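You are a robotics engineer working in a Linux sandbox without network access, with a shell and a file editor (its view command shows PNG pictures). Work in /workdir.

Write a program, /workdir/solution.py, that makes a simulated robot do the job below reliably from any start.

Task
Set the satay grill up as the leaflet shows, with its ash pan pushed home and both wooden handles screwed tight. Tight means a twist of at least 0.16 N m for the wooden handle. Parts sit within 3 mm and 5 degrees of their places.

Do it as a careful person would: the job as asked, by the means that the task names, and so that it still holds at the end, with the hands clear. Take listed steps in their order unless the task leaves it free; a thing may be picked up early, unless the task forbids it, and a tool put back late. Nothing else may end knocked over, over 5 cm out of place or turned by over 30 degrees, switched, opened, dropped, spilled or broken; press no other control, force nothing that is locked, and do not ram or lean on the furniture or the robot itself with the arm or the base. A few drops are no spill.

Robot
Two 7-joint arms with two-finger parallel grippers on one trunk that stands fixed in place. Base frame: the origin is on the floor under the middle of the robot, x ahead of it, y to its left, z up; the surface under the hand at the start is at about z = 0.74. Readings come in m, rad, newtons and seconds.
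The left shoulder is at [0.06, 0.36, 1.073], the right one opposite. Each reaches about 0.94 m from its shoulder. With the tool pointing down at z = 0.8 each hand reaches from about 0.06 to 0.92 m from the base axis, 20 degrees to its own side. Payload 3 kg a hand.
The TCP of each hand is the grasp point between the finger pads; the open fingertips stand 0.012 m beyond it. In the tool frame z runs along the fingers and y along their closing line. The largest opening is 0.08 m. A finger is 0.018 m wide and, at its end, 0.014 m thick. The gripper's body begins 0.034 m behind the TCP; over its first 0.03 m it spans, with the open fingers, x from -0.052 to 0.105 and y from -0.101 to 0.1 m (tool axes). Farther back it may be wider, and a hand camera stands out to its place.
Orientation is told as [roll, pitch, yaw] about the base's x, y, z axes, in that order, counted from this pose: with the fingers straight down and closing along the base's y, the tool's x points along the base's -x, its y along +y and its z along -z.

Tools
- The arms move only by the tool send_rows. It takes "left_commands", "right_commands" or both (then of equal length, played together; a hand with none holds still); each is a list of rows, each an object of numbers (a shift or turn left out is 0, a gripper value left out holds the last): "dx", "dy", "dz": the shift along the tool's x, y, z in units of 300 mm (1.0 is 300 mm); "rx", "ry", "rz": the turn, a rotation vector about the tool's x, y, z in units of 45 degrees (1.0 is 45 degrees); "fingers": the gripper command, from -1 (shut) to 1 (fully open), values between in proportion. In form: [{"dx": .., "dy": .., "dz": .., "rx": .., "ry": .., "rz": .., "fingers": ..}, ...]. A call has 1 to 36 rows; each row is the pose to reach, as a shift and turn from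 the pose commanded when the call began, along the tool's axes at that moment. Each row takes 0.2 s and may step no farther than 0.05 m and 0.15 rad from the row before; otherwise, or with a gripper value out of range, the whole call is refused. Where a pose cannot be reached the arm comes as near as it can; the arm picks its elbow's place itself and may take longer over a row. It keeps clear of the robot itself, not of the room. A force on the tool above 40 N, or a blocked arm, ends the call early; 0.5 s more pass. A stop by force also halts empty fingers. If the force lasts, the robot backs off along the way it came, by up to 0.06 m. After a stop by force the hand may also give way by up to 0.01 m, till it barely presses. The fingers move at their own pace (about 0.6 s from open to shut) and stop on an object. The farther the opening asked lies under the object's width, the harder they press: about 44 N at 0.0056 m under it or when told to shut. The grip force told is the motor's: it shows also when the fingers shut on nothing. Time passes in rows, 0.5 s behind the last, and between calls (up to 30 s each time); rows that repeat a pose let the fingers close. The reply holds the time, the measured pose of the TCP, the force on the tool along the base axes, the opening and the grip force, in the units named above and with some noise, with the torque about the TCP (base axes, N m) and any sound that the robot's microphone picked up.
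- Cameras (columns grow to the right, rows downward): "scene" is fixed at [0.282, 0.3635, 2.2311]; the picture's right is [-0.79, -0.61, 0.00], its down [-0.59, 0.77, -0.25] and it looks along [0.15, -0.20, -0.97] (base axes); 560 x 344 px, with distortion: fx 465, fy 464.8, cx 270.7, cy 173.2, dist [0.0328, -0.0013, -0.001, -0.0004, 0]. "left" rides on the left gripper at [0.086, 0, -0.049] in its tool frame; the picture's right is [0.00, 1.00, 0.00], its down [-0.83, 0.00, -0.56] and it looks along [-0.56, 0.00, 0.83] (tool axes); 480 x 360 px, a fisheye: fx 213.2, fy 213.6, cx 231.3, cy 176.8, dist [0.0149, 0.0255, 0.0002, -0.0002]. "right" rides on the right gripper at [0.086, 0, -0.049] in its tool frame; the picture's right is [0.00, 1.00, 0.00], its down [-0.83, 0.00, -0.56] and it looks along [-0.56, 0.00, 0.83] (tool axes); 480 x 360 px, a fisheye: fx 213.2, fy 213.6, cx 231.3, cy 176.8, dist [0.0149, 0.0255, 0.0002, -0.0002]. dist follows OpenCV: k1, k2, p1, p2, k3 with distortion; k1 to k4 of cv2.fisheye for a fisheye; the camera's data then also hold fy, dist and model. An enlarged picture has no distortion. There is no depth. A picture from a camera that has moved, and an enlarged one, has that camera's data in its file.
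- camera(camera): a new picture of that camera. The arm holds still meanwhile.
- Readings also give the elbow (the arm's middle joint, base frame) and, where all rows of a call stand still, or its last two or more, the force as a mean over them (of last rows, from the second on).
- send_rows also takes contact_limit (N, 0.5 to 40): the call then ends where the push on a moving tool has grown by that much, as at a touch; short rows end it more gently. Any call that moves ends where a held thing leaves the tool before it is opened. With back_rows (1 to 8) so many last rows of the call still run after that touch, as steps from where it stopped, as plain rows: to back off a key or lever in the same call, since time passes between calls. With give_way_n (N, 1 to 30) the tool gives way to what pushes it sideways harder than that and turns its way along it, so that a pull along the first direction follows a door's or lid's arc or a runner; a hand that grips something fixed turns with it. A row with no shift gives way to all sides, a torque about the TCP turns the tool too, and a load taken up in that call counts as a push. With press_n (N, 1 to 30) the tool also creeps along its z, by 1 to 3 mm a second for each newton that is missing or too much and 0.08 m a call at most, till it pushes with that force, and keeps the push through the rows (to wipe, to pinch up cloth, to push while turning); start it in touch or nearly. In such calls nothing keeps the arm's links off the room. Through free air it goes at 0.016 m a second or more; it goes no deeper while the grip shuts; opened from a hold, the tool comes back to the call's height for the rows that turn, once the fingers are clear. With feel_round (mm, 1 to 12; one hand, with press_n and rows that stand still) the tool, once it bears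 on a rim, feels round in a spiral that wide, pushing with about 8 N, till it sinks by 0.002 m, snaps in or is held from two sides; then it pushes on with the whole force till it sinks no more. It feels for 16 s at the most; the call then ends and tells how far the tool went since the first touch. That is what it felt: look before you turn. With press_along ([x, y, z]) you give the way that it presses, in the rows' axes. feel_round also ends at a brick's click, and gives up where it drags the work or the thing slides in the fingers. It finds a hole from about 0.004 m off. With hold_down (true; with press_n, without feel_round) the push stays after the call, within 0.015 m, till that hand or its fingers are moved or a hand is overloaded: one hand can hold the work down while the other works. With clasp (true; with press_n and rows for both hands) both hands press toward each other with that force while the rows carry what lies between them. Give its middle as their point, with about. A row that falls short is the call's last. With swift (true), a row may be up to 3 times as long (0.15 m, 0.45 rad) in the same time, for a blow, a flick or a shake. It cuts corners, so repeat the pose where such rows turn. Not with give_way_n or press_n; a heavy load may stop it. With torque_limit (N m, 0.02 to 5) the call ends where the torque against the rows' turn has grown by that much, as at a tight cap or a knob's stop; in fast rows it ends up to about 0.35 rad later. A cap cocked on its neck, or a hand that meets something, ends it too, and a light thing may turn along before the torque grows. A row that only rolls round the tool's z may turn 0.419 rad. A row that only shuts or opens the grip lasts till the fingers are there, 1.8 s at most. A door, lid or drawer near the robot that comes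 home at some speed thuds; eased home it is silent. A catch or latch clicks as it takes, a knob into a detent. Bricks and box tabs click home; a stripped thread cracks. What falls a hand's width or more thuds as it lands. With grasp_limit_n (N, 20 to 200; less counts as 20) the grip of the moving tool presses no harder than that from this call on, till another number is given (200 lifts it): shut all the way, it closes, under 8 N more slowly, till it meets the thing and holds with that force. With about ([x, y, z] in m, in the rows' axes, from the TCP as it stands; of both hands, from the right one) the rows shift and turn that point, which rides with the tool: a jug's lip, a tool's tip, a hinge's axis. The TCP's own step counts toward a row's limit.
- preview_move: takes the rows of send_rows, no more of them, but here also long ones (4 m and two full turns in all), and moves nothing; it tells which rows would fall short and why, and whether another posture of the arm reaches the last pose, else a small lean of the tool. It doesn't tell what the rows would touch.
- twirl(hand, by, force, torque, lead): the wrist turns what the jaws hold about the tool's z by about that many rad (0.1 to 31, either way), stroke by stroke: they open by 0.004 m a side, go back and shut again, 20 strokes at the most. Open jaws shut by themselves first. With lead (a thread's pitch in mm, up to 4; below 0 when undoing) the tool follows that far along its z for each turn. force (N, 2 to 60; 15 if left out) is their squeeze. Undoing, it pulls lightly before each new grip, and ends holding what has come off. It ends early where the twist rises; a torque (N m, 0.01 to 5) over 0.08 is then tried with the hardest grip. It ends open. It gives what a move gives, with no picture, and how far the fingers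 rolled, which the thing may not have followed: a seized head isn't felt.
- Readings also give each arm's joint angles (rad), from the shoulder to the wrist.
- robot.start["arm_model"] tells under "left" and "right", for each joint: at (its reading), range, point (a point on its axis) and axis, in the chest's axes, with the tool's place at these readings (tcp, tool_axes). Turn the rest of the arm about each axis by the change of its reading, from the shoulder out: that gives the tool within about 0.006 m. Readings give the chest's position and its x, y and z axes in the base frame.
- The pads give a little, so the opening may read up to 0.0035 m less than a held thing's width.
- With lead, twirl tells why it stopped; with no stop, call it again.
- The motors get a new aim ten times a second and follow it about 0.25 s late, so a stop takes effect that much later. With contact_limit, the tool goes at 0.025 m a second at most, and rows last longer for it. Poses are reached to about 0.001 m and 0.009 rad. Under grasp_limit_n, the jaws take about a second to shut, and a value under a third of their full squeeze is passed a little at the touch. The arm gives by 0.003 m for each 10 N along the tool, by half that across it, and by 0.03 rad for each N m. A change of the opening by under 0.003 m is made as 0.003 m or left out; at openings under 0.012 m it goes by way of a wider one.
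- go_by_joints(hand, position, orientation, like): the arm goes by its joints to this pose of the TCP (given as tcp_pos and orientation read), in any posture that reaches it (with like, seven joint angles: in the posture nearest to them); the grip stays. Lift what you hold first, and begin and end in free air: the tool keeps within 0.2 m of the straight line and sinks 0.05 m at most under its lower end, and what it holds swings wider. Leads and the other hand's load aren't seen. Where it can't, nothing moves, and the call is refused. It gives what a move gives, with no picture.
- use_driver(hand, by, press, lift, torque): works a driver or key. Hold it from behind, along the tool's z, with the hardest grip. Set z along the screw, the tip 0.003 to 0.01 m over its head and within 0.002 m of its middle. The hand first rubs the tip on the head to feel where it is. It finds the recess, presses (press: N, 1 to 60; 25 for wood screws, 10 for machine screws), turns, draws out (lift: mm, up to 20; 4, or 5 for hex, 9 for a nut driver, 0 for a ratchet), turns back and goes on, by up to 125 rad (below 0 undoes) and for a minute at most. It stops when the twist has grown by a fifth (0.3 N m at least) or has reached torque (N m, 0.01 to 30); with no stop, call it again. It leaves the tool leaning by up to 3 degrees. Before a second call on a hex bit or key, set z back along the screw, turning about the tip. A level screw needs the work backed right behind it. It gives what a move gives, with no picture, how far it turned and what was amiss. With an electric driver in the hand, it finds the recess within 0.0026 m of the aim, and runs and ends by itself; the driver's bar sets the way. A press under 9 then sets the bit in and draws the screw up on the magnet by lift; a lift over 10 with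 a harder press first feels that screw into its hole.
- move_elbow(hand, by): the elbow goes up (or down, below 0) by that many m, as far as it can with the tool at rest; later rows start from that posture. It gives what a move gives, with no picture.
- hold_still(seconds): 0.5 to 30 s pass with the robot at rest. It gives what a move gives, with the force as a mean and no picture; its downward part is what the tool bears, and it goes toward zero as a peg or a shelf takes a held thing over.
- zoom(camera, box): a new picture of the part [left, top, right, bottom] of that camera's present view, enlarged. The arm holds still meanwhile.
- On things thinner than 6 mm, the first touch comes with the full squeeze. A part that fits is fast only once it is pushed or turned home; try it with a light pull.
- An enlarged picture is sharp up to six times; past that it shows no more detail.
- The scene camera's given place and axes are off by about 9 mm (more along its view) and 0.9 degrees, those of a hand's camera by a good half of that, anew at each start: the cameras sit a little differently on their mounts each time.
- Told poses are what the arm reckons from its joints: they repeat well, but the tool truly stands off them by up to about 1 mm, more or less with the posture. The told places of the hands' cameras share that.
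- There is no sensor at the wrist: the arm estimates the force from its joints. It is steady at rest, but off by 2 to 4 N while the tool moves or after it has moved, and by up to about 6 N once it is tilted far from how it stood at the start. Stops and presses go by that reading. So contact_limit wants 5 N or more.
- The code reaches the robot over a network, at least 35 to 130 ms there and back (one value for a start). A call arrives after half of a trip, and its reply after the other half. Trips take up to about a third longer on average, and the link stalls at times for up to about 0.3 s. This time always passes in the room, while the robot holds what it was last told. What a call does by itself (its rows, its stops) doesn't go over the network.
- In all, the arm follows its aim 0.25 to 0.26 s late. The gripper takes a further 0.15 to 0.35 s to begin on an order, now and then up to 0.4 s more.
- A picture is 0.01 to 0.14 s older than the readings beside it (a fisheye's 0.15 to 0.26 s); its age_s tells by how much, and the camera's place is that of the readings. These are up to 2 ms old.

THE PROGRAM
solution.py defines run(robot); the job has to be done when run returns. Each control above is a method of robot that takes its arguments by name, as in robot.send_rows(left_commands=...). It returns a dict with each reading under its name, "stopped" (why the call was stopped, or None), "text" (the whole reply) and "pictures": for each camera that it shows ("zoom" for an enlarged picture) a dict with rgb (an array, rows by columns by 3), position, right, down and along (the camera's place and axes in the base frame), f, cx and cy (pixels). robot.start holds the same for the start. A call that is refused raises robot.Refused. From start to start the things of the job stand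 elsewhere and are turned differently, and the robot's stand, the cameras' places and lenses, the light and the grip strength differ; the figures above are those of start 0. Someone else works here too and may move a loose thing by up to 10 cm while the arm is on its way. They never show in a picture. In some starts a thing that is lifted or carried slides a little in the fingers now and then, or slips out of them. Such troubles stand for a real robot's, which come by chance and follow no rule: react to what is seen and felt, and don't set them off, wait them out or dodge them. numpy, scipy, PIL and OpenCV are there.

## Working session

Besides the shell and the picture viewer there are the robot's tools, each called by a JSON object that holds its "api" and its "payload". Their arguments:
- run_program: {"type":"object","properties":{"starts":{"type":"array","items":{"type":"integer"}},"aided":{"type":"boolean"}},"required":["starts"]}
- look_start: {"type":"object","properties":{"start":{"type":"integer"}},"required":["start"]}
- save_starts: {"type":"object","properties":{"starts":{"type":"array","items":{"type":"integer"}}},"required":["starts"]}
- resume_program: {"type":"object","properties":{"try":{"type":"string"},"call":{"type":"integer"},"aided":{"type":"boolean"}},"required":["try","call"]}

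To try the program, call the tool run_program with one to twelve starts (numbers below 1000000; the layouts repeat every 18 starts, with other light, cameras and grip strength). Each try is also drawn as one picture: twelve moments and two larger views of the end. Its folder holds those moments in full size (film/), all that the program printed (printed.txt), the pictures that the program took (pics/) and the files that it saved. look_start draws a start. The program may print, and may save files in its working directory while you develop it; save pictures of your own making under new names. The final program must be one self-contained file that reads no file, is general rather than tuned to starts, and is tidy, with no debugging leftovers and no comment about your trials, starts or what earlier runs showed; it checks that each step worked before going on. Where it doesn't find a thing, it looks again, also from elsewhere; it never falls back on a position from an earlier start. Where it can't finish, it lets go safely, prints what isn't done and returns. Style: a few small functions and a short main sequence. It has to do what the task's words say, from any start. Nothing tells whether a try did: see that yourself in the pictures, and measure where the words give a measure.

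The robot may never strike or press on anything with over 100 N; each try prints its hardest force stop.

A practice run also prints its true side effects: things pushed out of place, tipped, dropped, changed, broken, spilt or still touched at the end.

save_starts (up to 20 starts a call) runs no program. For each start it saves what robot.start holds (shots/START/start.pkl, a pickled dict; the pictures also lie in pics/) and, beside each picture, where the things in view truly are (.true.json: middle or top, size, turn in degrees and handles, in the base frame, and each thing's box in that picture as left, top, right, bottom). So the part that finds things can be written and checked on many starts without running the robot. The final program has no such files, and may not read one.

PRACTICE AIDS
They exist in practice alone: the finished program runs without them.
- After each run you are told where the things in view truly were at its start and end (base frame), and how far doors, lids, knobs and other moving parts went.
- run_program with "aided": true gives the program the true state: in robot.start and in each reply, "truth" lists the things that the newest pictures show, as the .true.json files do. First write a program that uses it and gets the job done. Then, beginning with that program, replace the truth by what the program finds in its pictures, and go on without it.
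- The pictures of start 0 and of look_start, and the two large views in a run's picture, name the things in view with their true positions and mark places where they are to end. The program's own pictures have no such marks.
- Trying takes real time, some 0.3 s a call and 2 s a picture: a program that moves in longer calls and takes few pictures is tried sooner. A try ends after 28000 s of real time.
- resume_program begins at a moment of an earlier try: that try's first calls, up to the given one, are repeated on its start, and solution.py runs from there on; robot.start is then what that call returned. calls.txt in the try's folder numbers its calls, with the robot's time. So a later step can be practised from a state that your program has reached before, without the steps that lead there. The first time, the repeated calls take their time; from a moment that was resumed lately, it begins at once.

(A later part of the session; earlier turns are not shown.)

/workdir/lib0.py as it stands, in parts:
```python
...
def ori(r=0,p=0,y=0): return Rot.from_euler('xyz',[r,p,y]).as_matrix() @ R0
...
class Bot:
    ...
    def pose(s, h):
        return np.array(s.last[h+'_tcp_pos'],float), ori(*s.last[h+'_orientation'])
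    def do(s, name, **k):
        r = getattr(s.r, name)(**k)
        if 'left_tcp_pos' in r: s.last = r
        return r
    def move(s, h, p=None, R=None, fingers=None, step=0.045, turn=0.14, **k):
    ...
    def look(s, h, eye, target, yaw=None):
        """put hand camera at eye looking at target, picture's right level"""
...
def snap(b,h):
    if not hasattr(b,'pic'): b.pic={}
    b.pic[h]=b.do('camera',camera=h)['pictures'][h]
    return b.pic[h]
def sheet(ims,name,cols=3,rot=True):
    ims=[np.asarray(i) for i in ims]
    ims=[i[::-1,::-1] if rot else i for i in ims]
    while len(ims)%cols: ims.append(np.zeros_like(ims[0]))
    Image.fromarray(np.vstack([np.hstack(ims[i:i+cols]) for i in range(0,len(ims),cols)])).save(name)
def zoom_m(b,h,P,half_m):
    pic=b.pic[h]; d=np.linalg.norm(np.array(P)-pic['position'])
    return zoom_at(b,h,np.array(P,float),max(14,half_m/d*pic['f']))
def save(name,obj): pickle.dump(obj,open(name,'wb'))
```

{"api": "run_program", "payload": {"starts": [0]}}

```text
start 0: the program ran to its end; ended at 54 s after 66 calls; force stops 0; side effects: none; picture: runs/005_start0/film.png
truly, at the start (base frame, m): satay grill middle [0.686, 0.1, 0.798], turned -90.0 degrees; ash pan middle [0.508, 0.099, 0.752], turned -84.0 degrees; fire grate middle [0.668, 0.404, 0.757], turned 1.0 degrees; charcoal log middle [0.488, 0.344, 0.757], turned -89.0 degrees; skewer bar middle [0.828, 0.066, 0.749], turned 89.0 degrees; charcoal log middle [0.559, 0.283, 0.757], turned -106.0 degrees; skewer bar middle [0.676, -0.196, 0.749], turned -173.0 degrees; wind shield middle [0.618, 0.548, 0.788], turned -23.0 degrees; basting pot middle [0.504, -0.063, 0.764], turned -172.0 degrees; basting pot lid middle [0.482, -0.29,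 0.755], turned 123.0 degrees; wooden handle middle [0.649, -0.412, 0.756], turned -153.0 degrees; wooden handle middle [0.665, -0.328, 0.756], turned -154.0 degrees; slotted block middle [0.618, 0.548, 0.753], turned -113.0 degrees
truly, at the end (base frame, m): satay grill middle [0.686, 0.1, 0.798], turned -90.0 degrees; ash pan middle [0.508, 0.099, 0.752], turned -84.0 degrees; fire grate middle [0.668, 0.404, 0.757], turned 1.0 degrees; charcoal log middle [0.488, 0.344, 0.757], turned -89.0 degrees; skewer bar middle [0.828, 0.066, 0.749], turned 89.0 degrees; charcoal log middle [0.559, 0.283, 0.757], turned -106.0 degrees; skewer bar middle [0.676, -0.196, 0.749], turned -173.0 degrees; wind shield middle [0.618, 0.548, 0.788], turned -23.0 degrees; basting pot middle [0.504, -0.063, 0.764], turned -172.0 degrees; basting pot lid middle [0.482, -0.29, 0.755], turned 123.0 degrees; wooden handle middle [0.649, -0.412, 0.756], turned -153.0 degrees; wooden handle middle [0.665, -0.328, 0.756], turned -154.0 degrees; slotted block middle [0.618, 0.548, 0.753], turned -113.0 degrees
right move -> [ 0.4494 -0.4499  1.1   ] err [-0.6  0.1  0. ] [ 0.004 -0.002  0.002] F [0.7, 1.4, -0.4] stop None
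left move -> [0.5578 0.0997 0.9514] err [-0.7 -0.3  0.9] [0.    0.003 0.   ] F [1.5, -2.3, 1.1] stop None
left move -> [0.7006 0.1002 1.0226] err [0.2 0.2 0.4] [ 0.     0.003 -0.002] F [1.0, -1.7, 0.2] stop None
left move -> [0.7813 0.2389 0.9816] err [ 0.2 -1.1  0.5] [-0.   -0.01 -0.  ] F [0.4, -1.5, 0.2] stop None
left move -> [0.7204 0.3748 0.9742] err [ 0.4  0.5 -0.4] [ 0.003  0.004 -0.001] F [1.7, -2.9, 1.3] stop None
left move -> [0.5859 0.4155 0.9512] err [0.2 0.2 0.6] [-0.002 -0.001  0.007] F [0.5, -0.3, 1.1] stop None
left move -> [0.6683 0.3041 0.9794] err [-1.2 -1.1 -0.3] [-0.     0.002 -0.003] F [0.3, 0.6, 0.6] stop None
left move -> [0.4997 0.1009 0.9413] err [0.  0.9 0. ] [-0.    -0.001 -0.001] F [1.7, -1.8, 1.3] stop None
left move -> [0.4997 0.2345 0.9246] err [-0.3  0.2  0. ] [-0.002  0.    -0.005] F [1.5, -2.4, 0.5] stop None
left move -> [0.4481 0.4492 1.1008] err [-1.9 -0.8  0.8] [ 0.005 -0.002  0.007] F [1.5, -1.7, -0.1] stop None
right move -> [ 0.72   -0.2013  0.9647] err [ 0.   0.8 -0.5] [-0.    -0.002 -0.003] F [0.9, 1.5, 0.8] stop None
right move -> [ 0.7112 -0.0404  0.9943] err [-0.2 -0.4  0.6] [-0.003  0.     0.003] F [0.2, -0.1, 0.9] stop None
right move -> [ 0.5478 -0.3703  0.8843] err [-0.  -0.3 -0.7] [ 0.005  0.001 -0.005] F [0.4, -0.1, 0.0] stop None
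right move -> [ 0.7109 -0.369   0.9112] err [-0.   1.   0.2] [-0.005  0.004  0.001] F [0.0, 0.7, 0.4] stop None
right move -> [ 0.7133 -0.3342  0.8857] err [-0.   0.5 -0.1] [ 0.002 -0.001  0.001] F [-0.6, 0.9, -0.3] stop None
right move -> [ 0.3968 -0.2911  0.8778] err [ 0.1 -1.1 -0.9] [-0.004 -0.003  0.001] F [1.0, -0.5, 0.2] stop None
right move -> [ 0.5482 -0.0601  0.9311] err [-0.8 -0.1  2.1] [ 0.     0.002 -0.004] F [-0.3, 1.1, 0.9] stop None
34
```

View /workdir/runs/005_start0/s0.png

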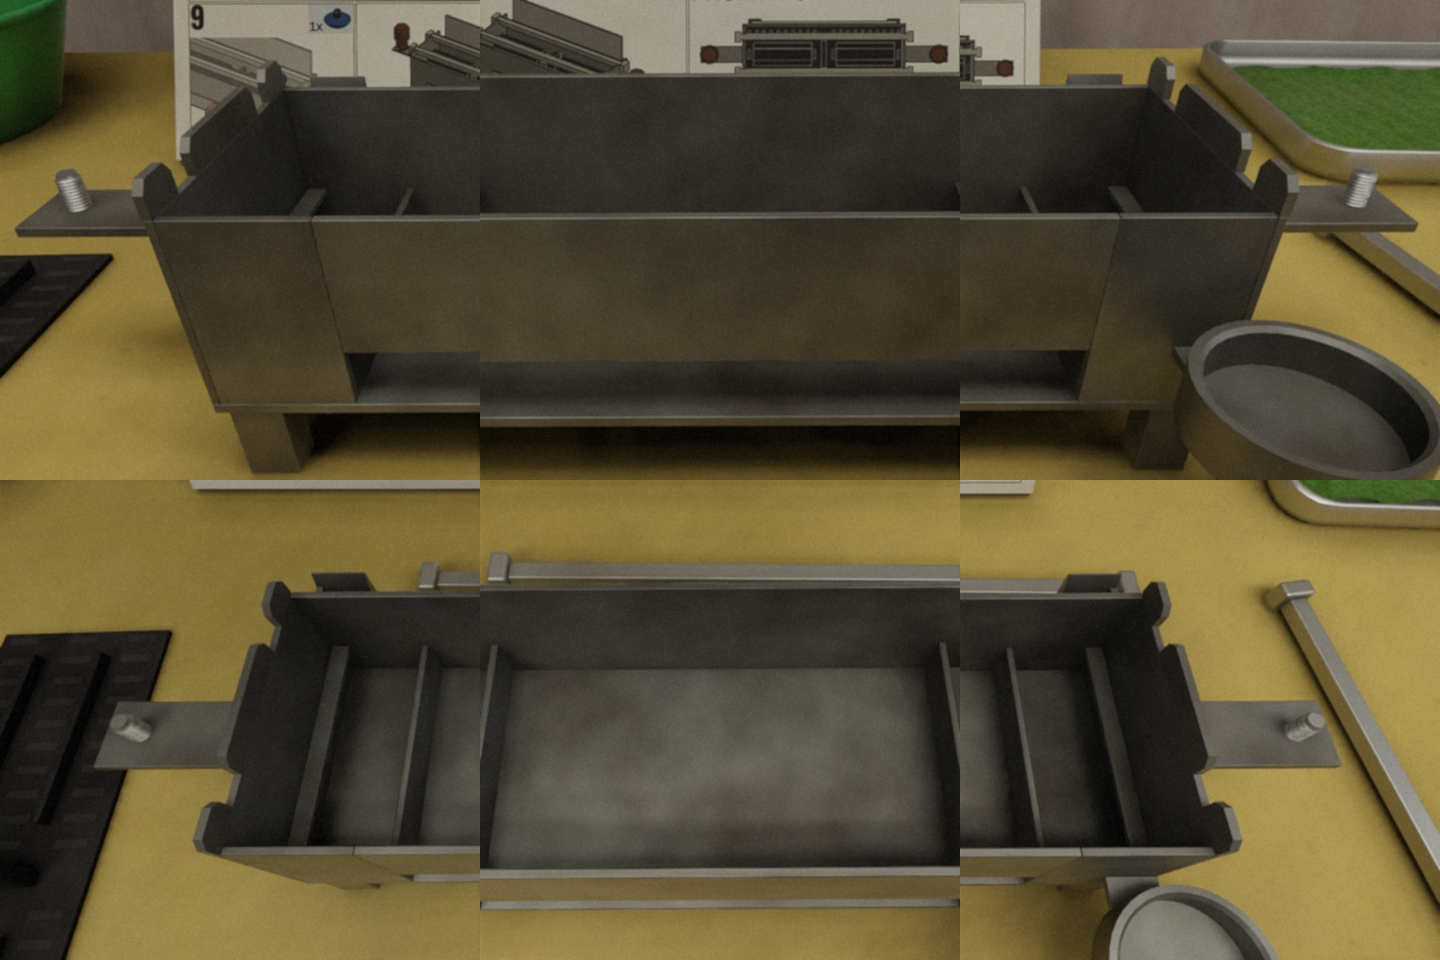

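View /workdir/runs/005_start0/s1.png

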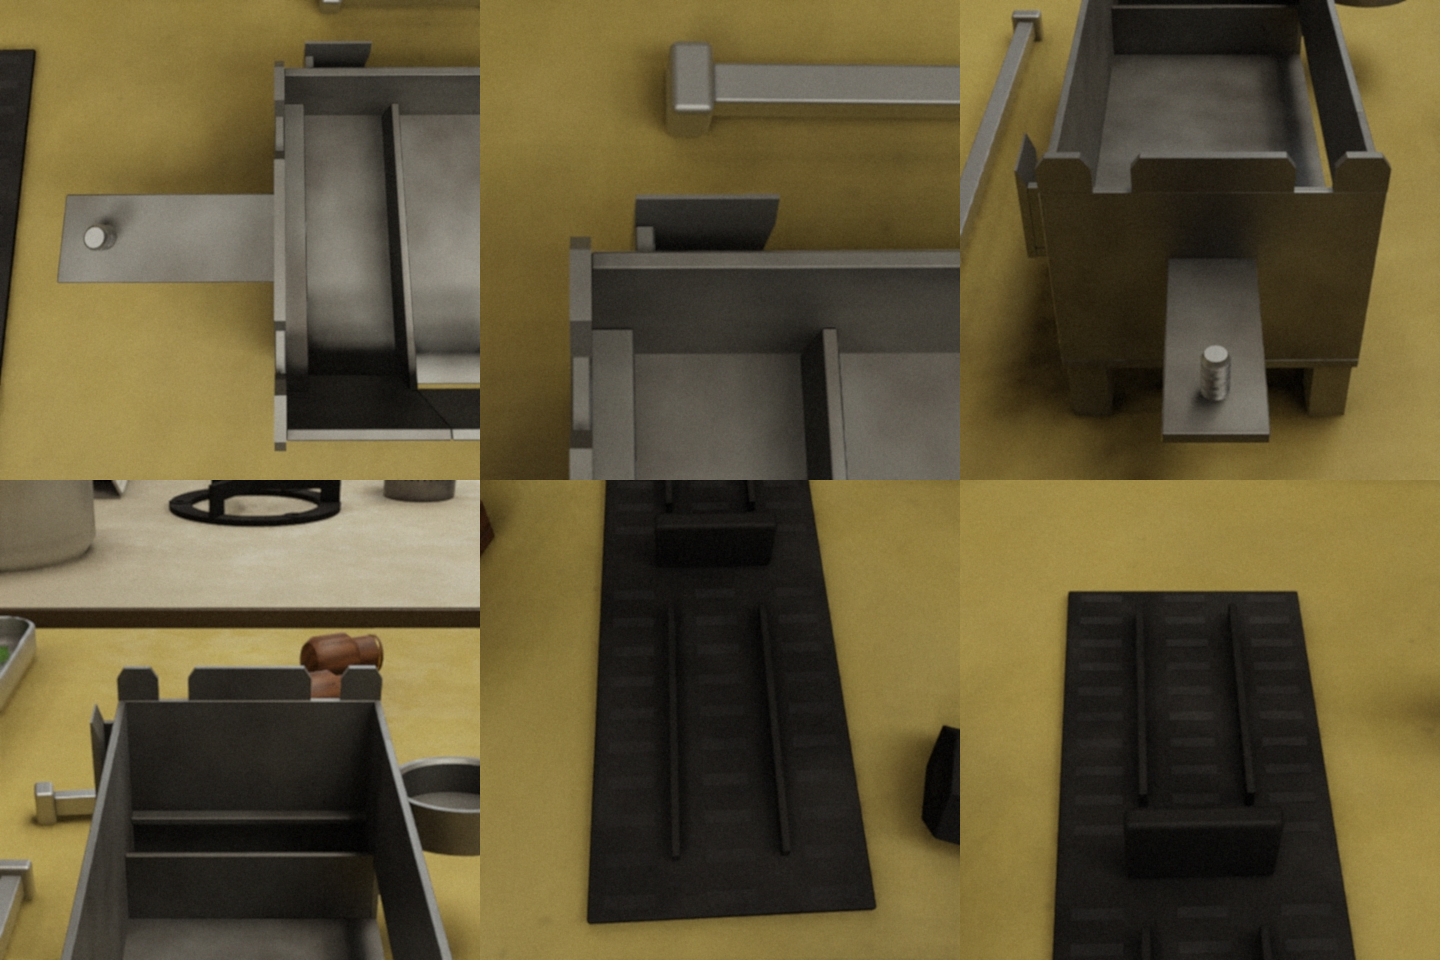

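View /workdir/runs/005_start0/s2.png

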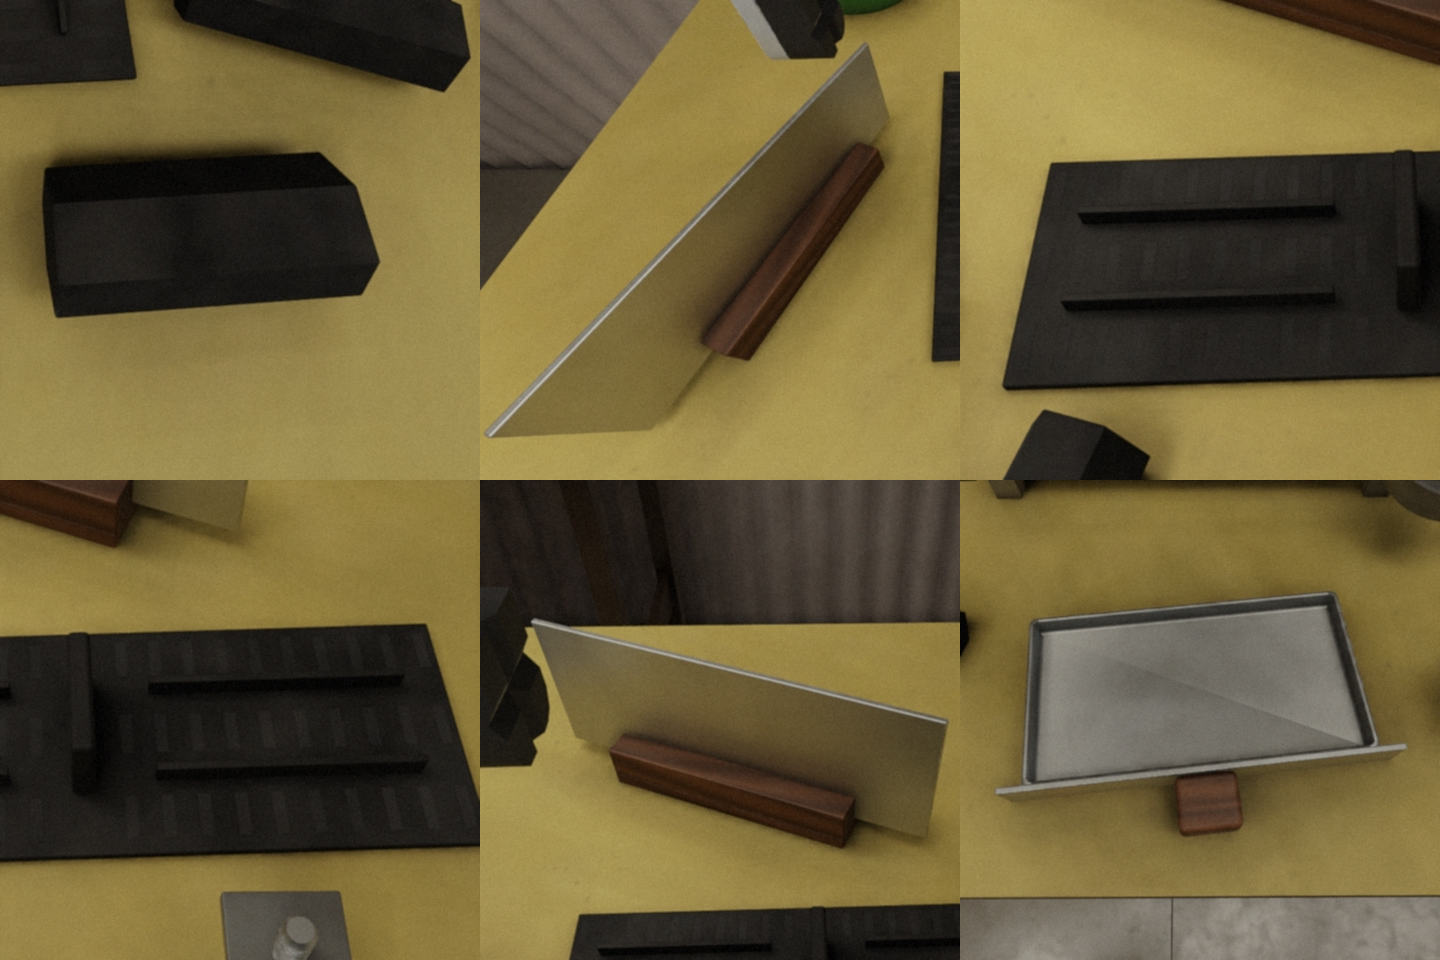

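View /workdir/runs/005_start0/s3.png

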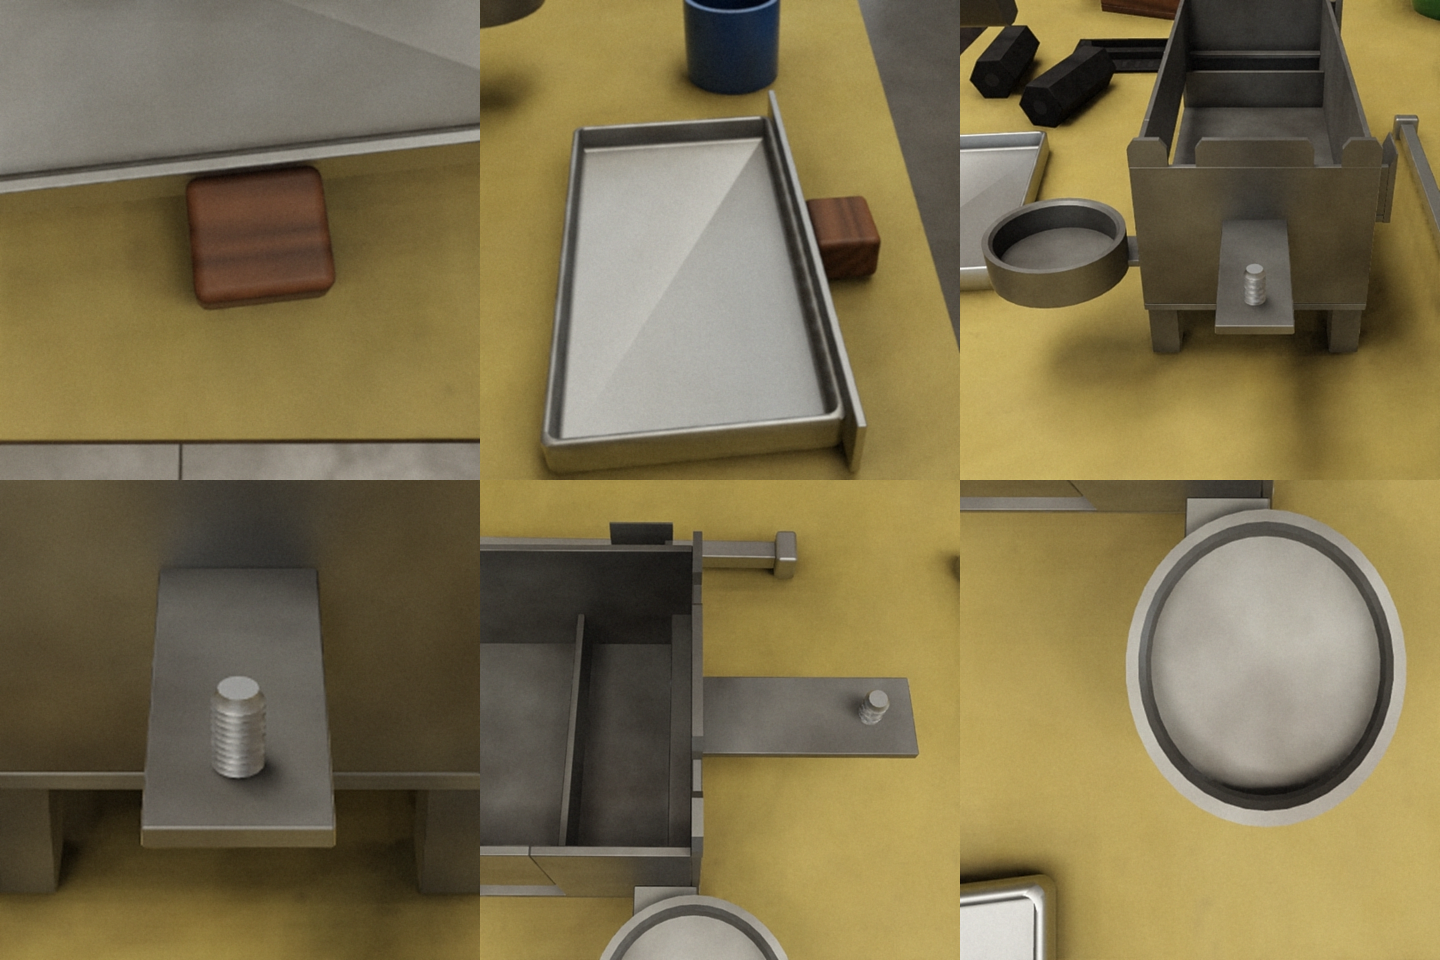

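View /workdir/runs/005_start0/s4.png

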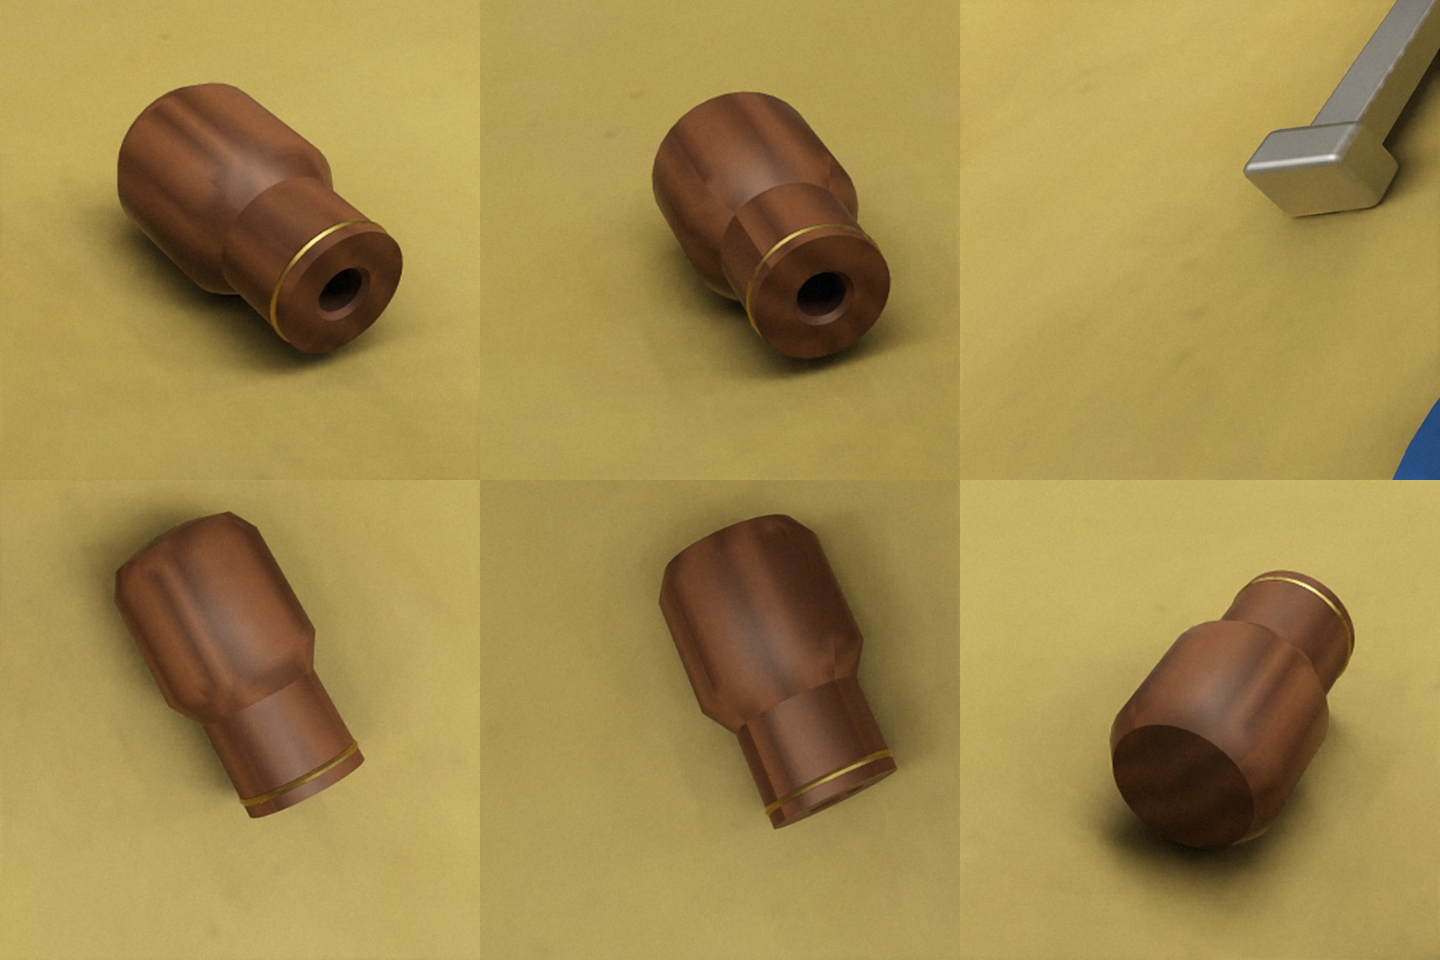

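View /workdir/runs/005_start0/s5.png

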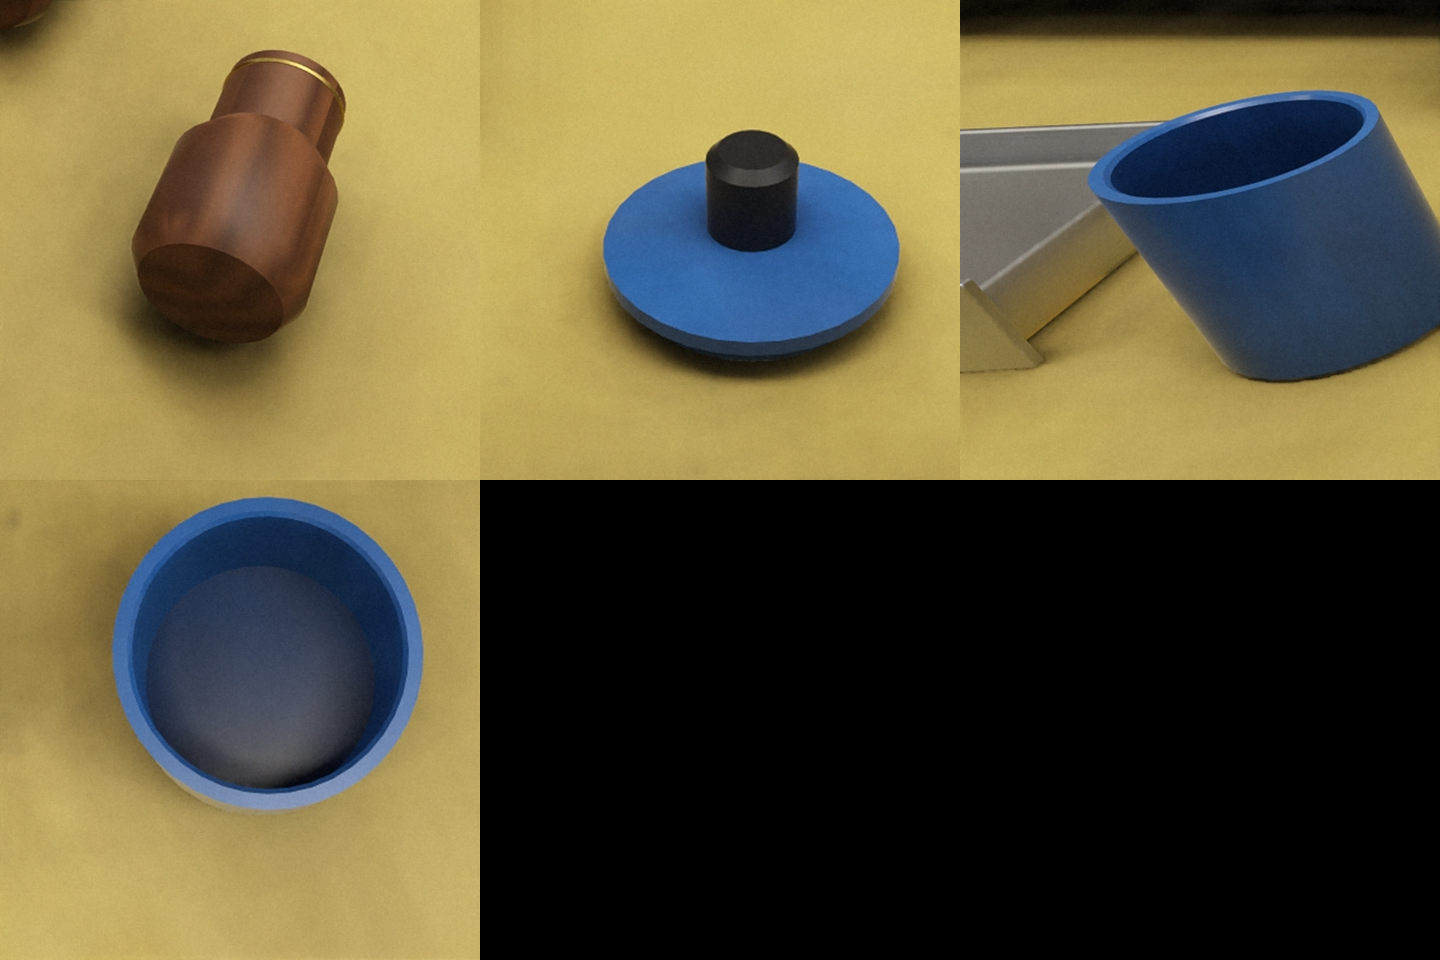

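```bash
cd /workdir; mkdir -p dev; cat > dev/tri.py <<'EOF'
import sys; sys.path.insert(0,'/workdir')
from lib0 import *
from scipy.optimize import least_squares
S=pickle.load(open('/workdir/runs/005_start0/survey.pkl','rb'))
Z=[s for s in S if 'model' not in s[2]]
def uv(u,v): return np.array([479-(u%480),479-(v%480)],float)
def cam(k,he):
    h,_,p=Z[k]; C=np.c_[p['right'],p['down'],p['along']]; e=he[h]
    return p['position']+C@e[:3], C@Rot.from_rotvec(e[3:]).as_matrix(), p
def proj(k,he,P):
    o,C,p=cam(k,he); q=(np.atleast_2d(P)-o)@C
    return q[:,:2]/q[:,2:]*p['f']+[p['cx'],p['cy']]
def ray(k,he,u,v):
    o,C,p=cam(k,he); q=(uv(u,v)-[p['cx'],p['cy']])/p['f']; return o,C@np.r_[q,1]
def onz(k,he,u,v,z):
    o,d=ray(k,he,u,v); return o+d*(z-o[2])/d[2]
def onplane(k,he,u,v,ax,val):
    o,d=ray(k,he,u,v); return o+d*(val-o[ax])/d[ax]
PTS={
'studL':[(0,68,174),(3,121,721),(6,93,236),(8,1215,354),(15,298,928)],
'lugLF':[(0,18,229),(3,94,767),(6,58,281),(8,1269,434),(15,221,892)],
'lugLB':[(0,57,190),(3,116,702),(6,65,195),(8,1163,434),(15,340,892)],
'studR':[(2,1362,172),(5,1315,720),(20,1254,268),(21,238,687),(22,878,699)],
'lugRF':[(2,1417,224),(5,1340,765),(20,1215,326),(21,141,828),(22,918,754)],
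'lugRB':[(2,1378,186),(5,1322,701),(20,1294,326),(21,335,827),(22,907,678)],
'clipL_out':[(3,312,574),(6,305,42),(7,636,196),(8,1017,171),(0,313,77)],
'clipL_in':[(3,365,574),(6,371,42),(7,779,196),(8,1026,134),(0,365,77)],
'clipR_out':[(5,1119,576),(22,672,523),(9,91,718),(2,1122,76)],
'clipR_in':[(5,1067,576),(22,610,523),(2,1068,76)],
'grateA':[(10,587,919),(14,1051,163)],
'grateB':[(10,875,905),(14,1003,385),(12,135,77)],
'grateC':[(11,1069,591),(15,426,625)],
'shieldA':[(13,486,434),(16,533,620)],
'shieldB':[(13,866,43),(16,947,720)],
'panL':[(17,997,791),(19,864,424)],
'panR':[(17,1406,746),(19,771,92)],
'lugRroot_f':[(21,161,569),(22,703,754),(20,1223,221)],
'lugRroot_b':[(21,317,569),(22,703,678),(20,1285,221)],
}
if __name__=='__main__':
    names=list(PTS)
    he0={'left':np.zeros(6),'right':np.zeros(6)}
    def tri(obs,he):
        A=np.zeros((3,3));b=np.zeros(3)
        for k,u,v in obs:
            o,d=ray(k,he,u,v); d/=np.linalg.norm(d); M=np.eye(3)-np.outer(d,d); A+=M;b+=M@o
        return np.linalg.solve(A,b)
    def res(x):
        he={'left':x[:6],'right':x[6:12]}; r=[x[:3]/0.005,x[3:6]/0.01,x[6:9]/0.005,x[9:12]/0.01]
        for i,n in enumerate(names):
            for k,u,v in PTS[n]: r.append((proj(k,he,x[12+3*i:15+3*i])[0]-uv(u,v))/1.5)
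        return np.concatenate(r)
    x=least_squares(res,np.r_[np.zeros(12),np.concatenate([tri(PTS[n],he0) for n in names])],loss='soft_l1').x
    print(np.round(x[:12]*1000,1)); np.save('/workdir/dev/he.npy',x[:12])
    he={'left':x[:6],'right':x[6:12]}
    for i,n in enumerate(names):
        P=x[12+3*i:15+3*i]; print(n,np.round(P*1000,1),[np.round(np.linalg.norm(proj(k,he,P)[0]-uv(u,v)),1).item() for k,u,v in PTS[n]])
EOF
python3 dev/tri.py
```

```text
[-0.2  3.7  2.2 -2.9  2.4  3.6  4.7 -2.5 -9.9  4.1  4.2  0.9]
studL [715.2 298.6 835.2] [1.7, 0.7, 0.2, 0.7, 2.6]
lugLF [701.4 313.2 820.9] [2.6, 2.4, 1.4, 0.5, 1.5]
lugLB [728.8 313.7 821.6] [4.3, 2.5, 1.1, 0.5, 3.6]
studR [714.9 -96.4 834.6] [3.0, 1.5, 1.0, 0.2, 1.3]
lugRF [ 701.  -111.4  820.4] [0.6, 1.6, 0.7, 0.7, 1.1]
lugRB [ 728.5 -112.8  821.7] [4.8, 0.9, 0.4, 1.3, 4.7]
clipL_out [775.3 231.  847.6] [2.2, 0.4, 0.6, 1.0, 2.4]
clipL_in [775.3 209.1 847.6] [1.8, 0.5, 0.6, 0.7, 0.5]
clipR_out [777.4 -30.6 843.8] [1.1, 0.7, 1.6, 5.4]
clipR_in [775.9  -8.4 846.1] [2.2, 1.5, 1.4]
grateA [533.2 447.1 746.8] [0.1, 0.2]
grateB [535.6 355.5 746.1] [0.8, 0.1, 0.9]
grateC [799.8 453.5 747.4] [0.4, 0.4]
shieldA [503.3 596.7 831.2] [0.9, 1.7]
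shieldB [732.9 500.7 830.4] [1.3, 0.8]
panL [464.1 192.2 765. ] [0.1, 0.1]
panR [484.7  -2.4 764.7] [0.5, 0.5]
lugRroot_f [701.3 -40.9 821. ] [0.6, 0.4, 1.1]
lugRroot_b [728.6 -41.1 821.1] [1.1, 0.7, 2.1]
```

```bash
cd /workdir; cat > dev/m1.py <<'EOF'
from tri import *
x=np.load('/workdir/dev/he.npy'); he={'left':x[:6],'right':x[6:]}
def G(P): return np.round(np.array([-(P[1]-0.1008),P[0]-0.715,P[2]-0.7405])*1000,1)
def tri(obs):
    A=np.zeros((3,3));b=np.zeros(3)
    for k,u,v in obs:
        o,d=ray(k,he,u,v); d/=np.linalg.norm(d); M=np.eye(3)-np.outer(d,d); A+=M;b+=M@o
    return np.linalg.solve(A,b)
print('left end face (X=-141.3)')
for n,u,v in [('post back top',1046,156),('post back top2',1080,156),('chamf',1089,169),('notch',1092,192),('notch',1132,192),('chamf',1131,169),('mid top',1138,157),('mid top',1287,157),('chamf',1294,169),('notch',1293,192),('notch',1333,192),('ch',1336,169),('top',1346,156),('top',1382,156),('ch',1389,169),('bot',1385,192),('ch b',1039,169),('bot b',1042,192),('wall bottom b',1065,360),('wall bottom f',1357,360),('floor bottom',1357,366),('lug root',1169,259),('lug root',1257,259)]:
    print(n,G(onplane(8,he,u,v,1,0.1008+0.1413)))
print('legs');
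for k,u,v in [(8,1072,414),(8,1113,414),(8,1305,414),(8,1345,414),(0,252,471),(0,300,471),(2,1135,468),(2,1183,468),(20,1153,351),(20,1183,351),(20,1331,351),(20,1357,351)]: print(k,G(onz(k,he,u,v,0.7405)))
print('front face Y=-50')
for k,u,v in [(0,157,220),(0,313,220),(0,343,353),(0,354,402),(0,216,405),(0,216,411),(2,1117,217),(2,1089,351),(2,1081,399),(2,1278,217),(1,700,217),(1,700,360),(1,700,420),(1,700,426)]: print(k,G(onplane(k,he,u,v,0,0.715-0.0505)))
print('top z=105')
for k,u,v in [(6,287,69),(6,287,76),(6,287,430),(6,287,439),(6,452,435),(6,274,300),(6,286,300),(7,592,252),(7,592,267),(7,571,260),(7,637,228),(7,655,228),(7,655,252),(22,531,848),(22,531,856),(22,692,850),(22,703,850)]: print(k,G(onz(k,he,u,v,0.8455)))
print('ledge/divider')
print(G(tri([(3,349,647),(6,303,105),(7,633,331),(0,326,190)])),G(tri([(3,333,647),(0,308,190)])))
print(G(tri([(3,427,647),(6,399,104),(7,836,328),(0,413,190)])),G(tri([(3,422,647),(6,393,104),(7,823,328)])))
print('ring')
for k,pts in [(23,[(1126,670),(1406,670),(1266,509),(1266,826),(1139,670),(1393,670),(1266,521),(1266,809)]),(20,[(982,236),(1128,234),(1056,199),(1054,276)]),(2,[(1265,321),(1189,360)])]:
  for z in [0.80,0.805,0.81]:
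    print(k,z,[G(onz(k,he,u,v,z))[:2].tolist() for u,v in pts])
print('ring bracket',G(tri([(23,1186,499),(22,634,887),(5,1104,879),(2,1174,348)])),G(tri([(23,1272,499),(22,697,887),(5,1160,879)])))
print('ring floor',[G(onz(23,he,u,v,0.79)).tolist() for u,v in [(1151,665),(1380,665),(1266,536),(1266,789)]])
print('ring side',[G(onplane(20,he,u,v,1,0.1008-0.138-0.034)).tolist() for u,v in [(1054,276),(1056,306)]])
print('grate')
A=tri([(10,587,919),(14,1051,163)]);B=tri([(10,875,905),(14,1003,385)]);C=tri([(11,1069,591),(15,426,625)])
ex=(C-A)/np.linalg.norm(C-A); ex[2]=0; ey=np.array([-ex[1],ex[0],0]); c=(B+C)/2
def Gr(P): d=P-c; return np.round(np.array([d@ex,d@ey,d[2]])*1000,1)
for obs in [[(10,675,853),(14,1079,208)],[(10,786,849),(14,1062,297)],[(10,672,607),(14,1334,203)],[(10,763,604),(14,1334,289)],[(11,1140,605),(15,403,675)],[(11,1233,605),(15,427,758)],[(11,1143,794),(15,149,682)],[(11,1250,792),(15,157,761)],[(11,1126,811),(15,88,634)],[(11,1281,811),(15,94,750)],[(11,1126,822),(15,70,634)],[(11,1281,821),(15,75,750)],[(11,1128,876),(10,657,566)],[(11,1274,876),(15,74,792)]]: print(Gr(tri(obs)))
print('pan')
A=tri(PTS['panL']);B=tri(PTS['panR']); ex=(B-A)/np.linalg.norm(B-A); ex[2]=0; ey=np.array([-ex[1],ex[0],0]); c=(A+B)/2; c[2]=0.7405
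print(Gr(A),Gr(B))
for obs in [[(17,1030,619),(19,541,436)],[(17,1336,592),(19,573,128)],[(17,1024,782),(19,843,413)],[(17,1375,746),(19,768,116)],[(17,1179,836),(19,880,239),(18,198,305)],[(17,1243,829),(19,867,197),(18,335,291)],[(17,1175,777),(18,186,180),(19,817,242)],[(17,1238,771),(18,319,166),(19,806,200)],[(17,1008,799),(19,858,468)]]: print(Gr(tri(obs)))
print([Gr(onz(19,he,u,v,0.7645)) for u,v in [(855,424),(865,424)]])
print('block',[np.round(tri(o)*1000,1) for o in [[(13,701,342),(16,620,735)],[(13,733,353),(16,610,748)],[(13,748,359),(16,619,780)],[(13,861,143),(16,856,793)],[(13,876,147),(16,851,816)]]])
EOF
cd dev; python3 m1.py
```

```text
left end face (X=-141.3)
post back top [-141.3   48.5  119.3]
post back top2 [-141.3   38.7  119.2]
chamf [-141.3   36.4  114.8]
notch [-141.3   36.1  106.7]
notch [-141.3   24.2  106.7]
chamf [-141.3   24.1  114.8]
mid top [-141.3   21.9  118.9]
mid top [-141.3  -21.1  118.8]
chamf [-141.3  -23.5  114.7]
notch [-141.3  -23.7  106.6]
notch [-141.3  -35.7  106.6]
ch [-141.3  -35.7  114.7]
top [-141.3  -38.2  119.1]
top [-141.3  -48.6  119.1]
ch [-141.3  -51.2  114.7]
bot [-141.3  -51.2  106.6]
ch b [-141.3   51.   114.8]
bot b [-141.3   51.   106.7]
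wall bottom b [-141.3   50.8   36.1]
wall bottom f [-141.3  -51.1   35.9]
floor bottom [-141.3  -51.4   32.9]
lug root [-141.3   13.7   81.1]
lug root [-141.3  -14.2   81.1]
legs
8 [-134.2   52.3    0. ]
8 [-134.3   36.7    0. ]
8 [-134.4  -36.4    0. ]
8 [-134.4  -51.7    0. ]
0 [-137.2  -48.9    0. ]
0 [-119.9  -49.     0. ]
2 [119.8 -49.5   0. ]
2 [137.  -49.6   0. ]
20 [134.9 -51.1   0. ]
20 [134.9 -36.1   0. ]
20 [134.8  37.9   0. ]
20 [134.8  50.9   0. ]
front face Y=-50
0 [-137.2  -50.5  105.3]
0 [-92.2 -50.5 105.1]
0 [-93.2 -50.5  55.6]
0 [-93.6 -50.5  34.5]
0 [-140.1  -50.5   33.4]
0 [-140.9  -50.5   30.7]
2 [ 92.  -50.5 104.8]
2 [ 93.  -50.5  55. ]
2 [ 94.1 -50.5  34.3]
2 [138.5 -50.5 104.6]
1 [ -4.  -50.5 104.9]
1 [ -4.7 -50.5  55.9]
1 [ -5.1 -50.5  32. ]
1 [ -5.1 -50.5  29.5]
top z=105
6 [-136.1   51.6  105. ]
6 [-136.1   49.2  105. ]
6 [-136.9  -49.8  105. ]
6 [-136.9  -51.9  105. ]
6 [-92.  -51.1 105. ]
6 [-140.4  -17.5  105. ]
6 [-137.   -17.5  105. ]
7 [-137.    52.1  105. ]
7 [-137.    49.8  105. ]
7 [-140.2   50.9  105. ]
7 [-130.1   55.9  105. ]
7 [-127.3   55.9  105. ]
7 [-127.4   52.1  105. ]
22 [ 93.5 -48.9 105. ]
22 [ 93.7 -51.1 105. ]
22 [138.  -49.4 105. ]
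22 [141.  -49.4 105. ]
ledge/divider
[-129.6   48.4   62.2] [-137.5   48.6   62. ]
[-92.8  48.4  62.2] [-95.2  48.1  63.8]
ring
23 0.8 [[106.6, -89.6], [171.1, -89.5], [138.9, -54.4], [138.8, -119.2], [109.6, -89.6], [168.1, -89.5], [138.9, -57.2], [138.8, -116.1]]
23 0.805 [[107.2, -89.7], [170.4, -89.6], [138.9, -55.2], [138.7, -118.7], [110.1, -89.7], [167.5, -89.6], [138.9, -57.9], [138.7, -115.7]]
23 0.81 [[107.8, -89.7], [169.8, -89.6], [138.9, -55.9], [138.7, -118.2], [110.7, -89.7], [166.9, -89.6], [138.9, -58.6], [138.7, -115.2]]
20 0.8 [[121.5, -128.2], [119.7, -59.9], [86.4, -101.3], [153.7, -87.1]]
20 0.805 [[129.4, -124.7], [127.6, -58.3], [95.3, -98.5], [160.7, -84.8]]
20 0.81 [[137.3, -121.2], [135.5, -56.7], [104.1, -95.8], [167.7, -82.4]]
2 0.8 [[152.8, -41.1], [119.9, -60.4]]
2 0.805 [[148.2, -47.5], [116.3, -66.3]]
2 0.81 [[143.5, -54.0], [112.6, -72.2]]
ring bracket [118.8 -52.   57.1] [140.1 -52.2  58.2]
ring floor [[111.3, -88.4, 49.5], [166.2, -88.3, 49.5], [139.0, -59.4, 49.5], [138.8, -113.2, 49.5]]
ring side [[172.0, -81.0, 72.6], [172.0, -82.5, 57.3]]
grate
[-116.4   18.3    8. ]
[-116.6  -17.7    7. ]
[-25.5  17.8   6.6]
[-25.2 -18.1   6.7]
[116.4  17.5   7.9]
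[116.2 -18.2   8.6]
[25.2 17.9  7.4]
[ 24.8 -17.1   9.3]
[ 3.2 23.4 28.4]
[  3.3 -23.3  27.5]
[-2.5 23.  29.9]
[ -2.1 -23.1  28.8]
[-171.    18.3  265.3]
[ -3.4 -23.4   1.1]
pan
[-97.8   0.   24.5] [97.8 -0.  24.2]
[-88.2  94.7  19.5]
[89.6 96.  15.3]
[-88.    4.   17.3]
[85.3  3.  18.5]
[-15.1 -27.2  22.7]
[ 13.5 -27.9  21.4]
[-15.   -2.1  23.8]
[14.5 -2.3 21.5]
[-99.5  -0.    4. ]
[array([-97.2,   2.5,  24. ]), array([-97.6,  -0.5,  24. ])]
block [array([542.3, 574.2, 770.4]), array([537.9, 555.7, 772.3]), array([536.9, 559.7, 745.6]), array([689.2, 513.5, 770.4]), array([687. , 501.3, 765.8])]
```

```bash
cd /workdir; cat >> lib0.py <<'EOF'
def grip(b,h,f,**k):
    r=b.do('send_rows',**{h+'_commands':[{'fingers':f}]},**k); print('grip',f,r[h+'_opening'],r[h+'_grip_force'],r['stopped']); return r
def T(b,name,i=0):
    t=[t for t in b.last.get('truth',[]) if t['name']==name]
    return t[i] if len(t)>i else None
def ft(b,h,s=1):
    r=b.do('hold_still',seconds=s); print('  FT',r[h+'_contact_force'],r[h+'_ft_torque'],r[h+'_opening'],r[h+'_grip_force']); return r
EOF
cat > body.py <<'EOF'
def run(robot):
    b=Bot(robot); ims=[]
    g=T(b,'satay grill'); yaw=np.radians(g['yaw']); X=np.array([np.cos(yaw),np.sin(yaw),0]); Y=np.array([-X[1],X[0],0])
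    c=np.array(g['centre'])+0.0295*Y; c[2]=0.74
    b.look('right',[0.50,-0.22,0.93],c+[0,0,0.1])
    P=c-0.05*Y+0.008*X
    b.move('left',P+[0,0,0.2],ori(0,0,yaw),fingers=-0.3)
    b.move('left',P+[0,0,0.085],ori(0,0,yaw),step=0.02)
    ft(b,'left')
    grip(b,'left',-1); ft(b,'left')
    def pic():
        snap(b,'right'); ims.append(zoom_m(b,'right',b.pose('left')[0],0.16)['rgb'])
    pic()
    for dz in [0.005,0.015,0.04]:
        b.move('left',P+[0,0,0.085+dz],ori(0,0,yaw),step=0.003); r=ft(b,'left'); pic()
        r=b.do('camera',camera='scene'); print([t for t in r['truth'] if t['name']=='satay grill'])
    b.move('left',P+[0,0,0.085],ori(0,0,yaw),step=0.003); r=ft(b,'left'); pic()
    print(r['text'])
    grip(b,'left',-0.3); pic()
    b.move('left',P+[0,0,0.2])
    sheet(ims,'s0.png')
EOF
cat lib0.py body.py > solution.py
```

```text
(no output)
```

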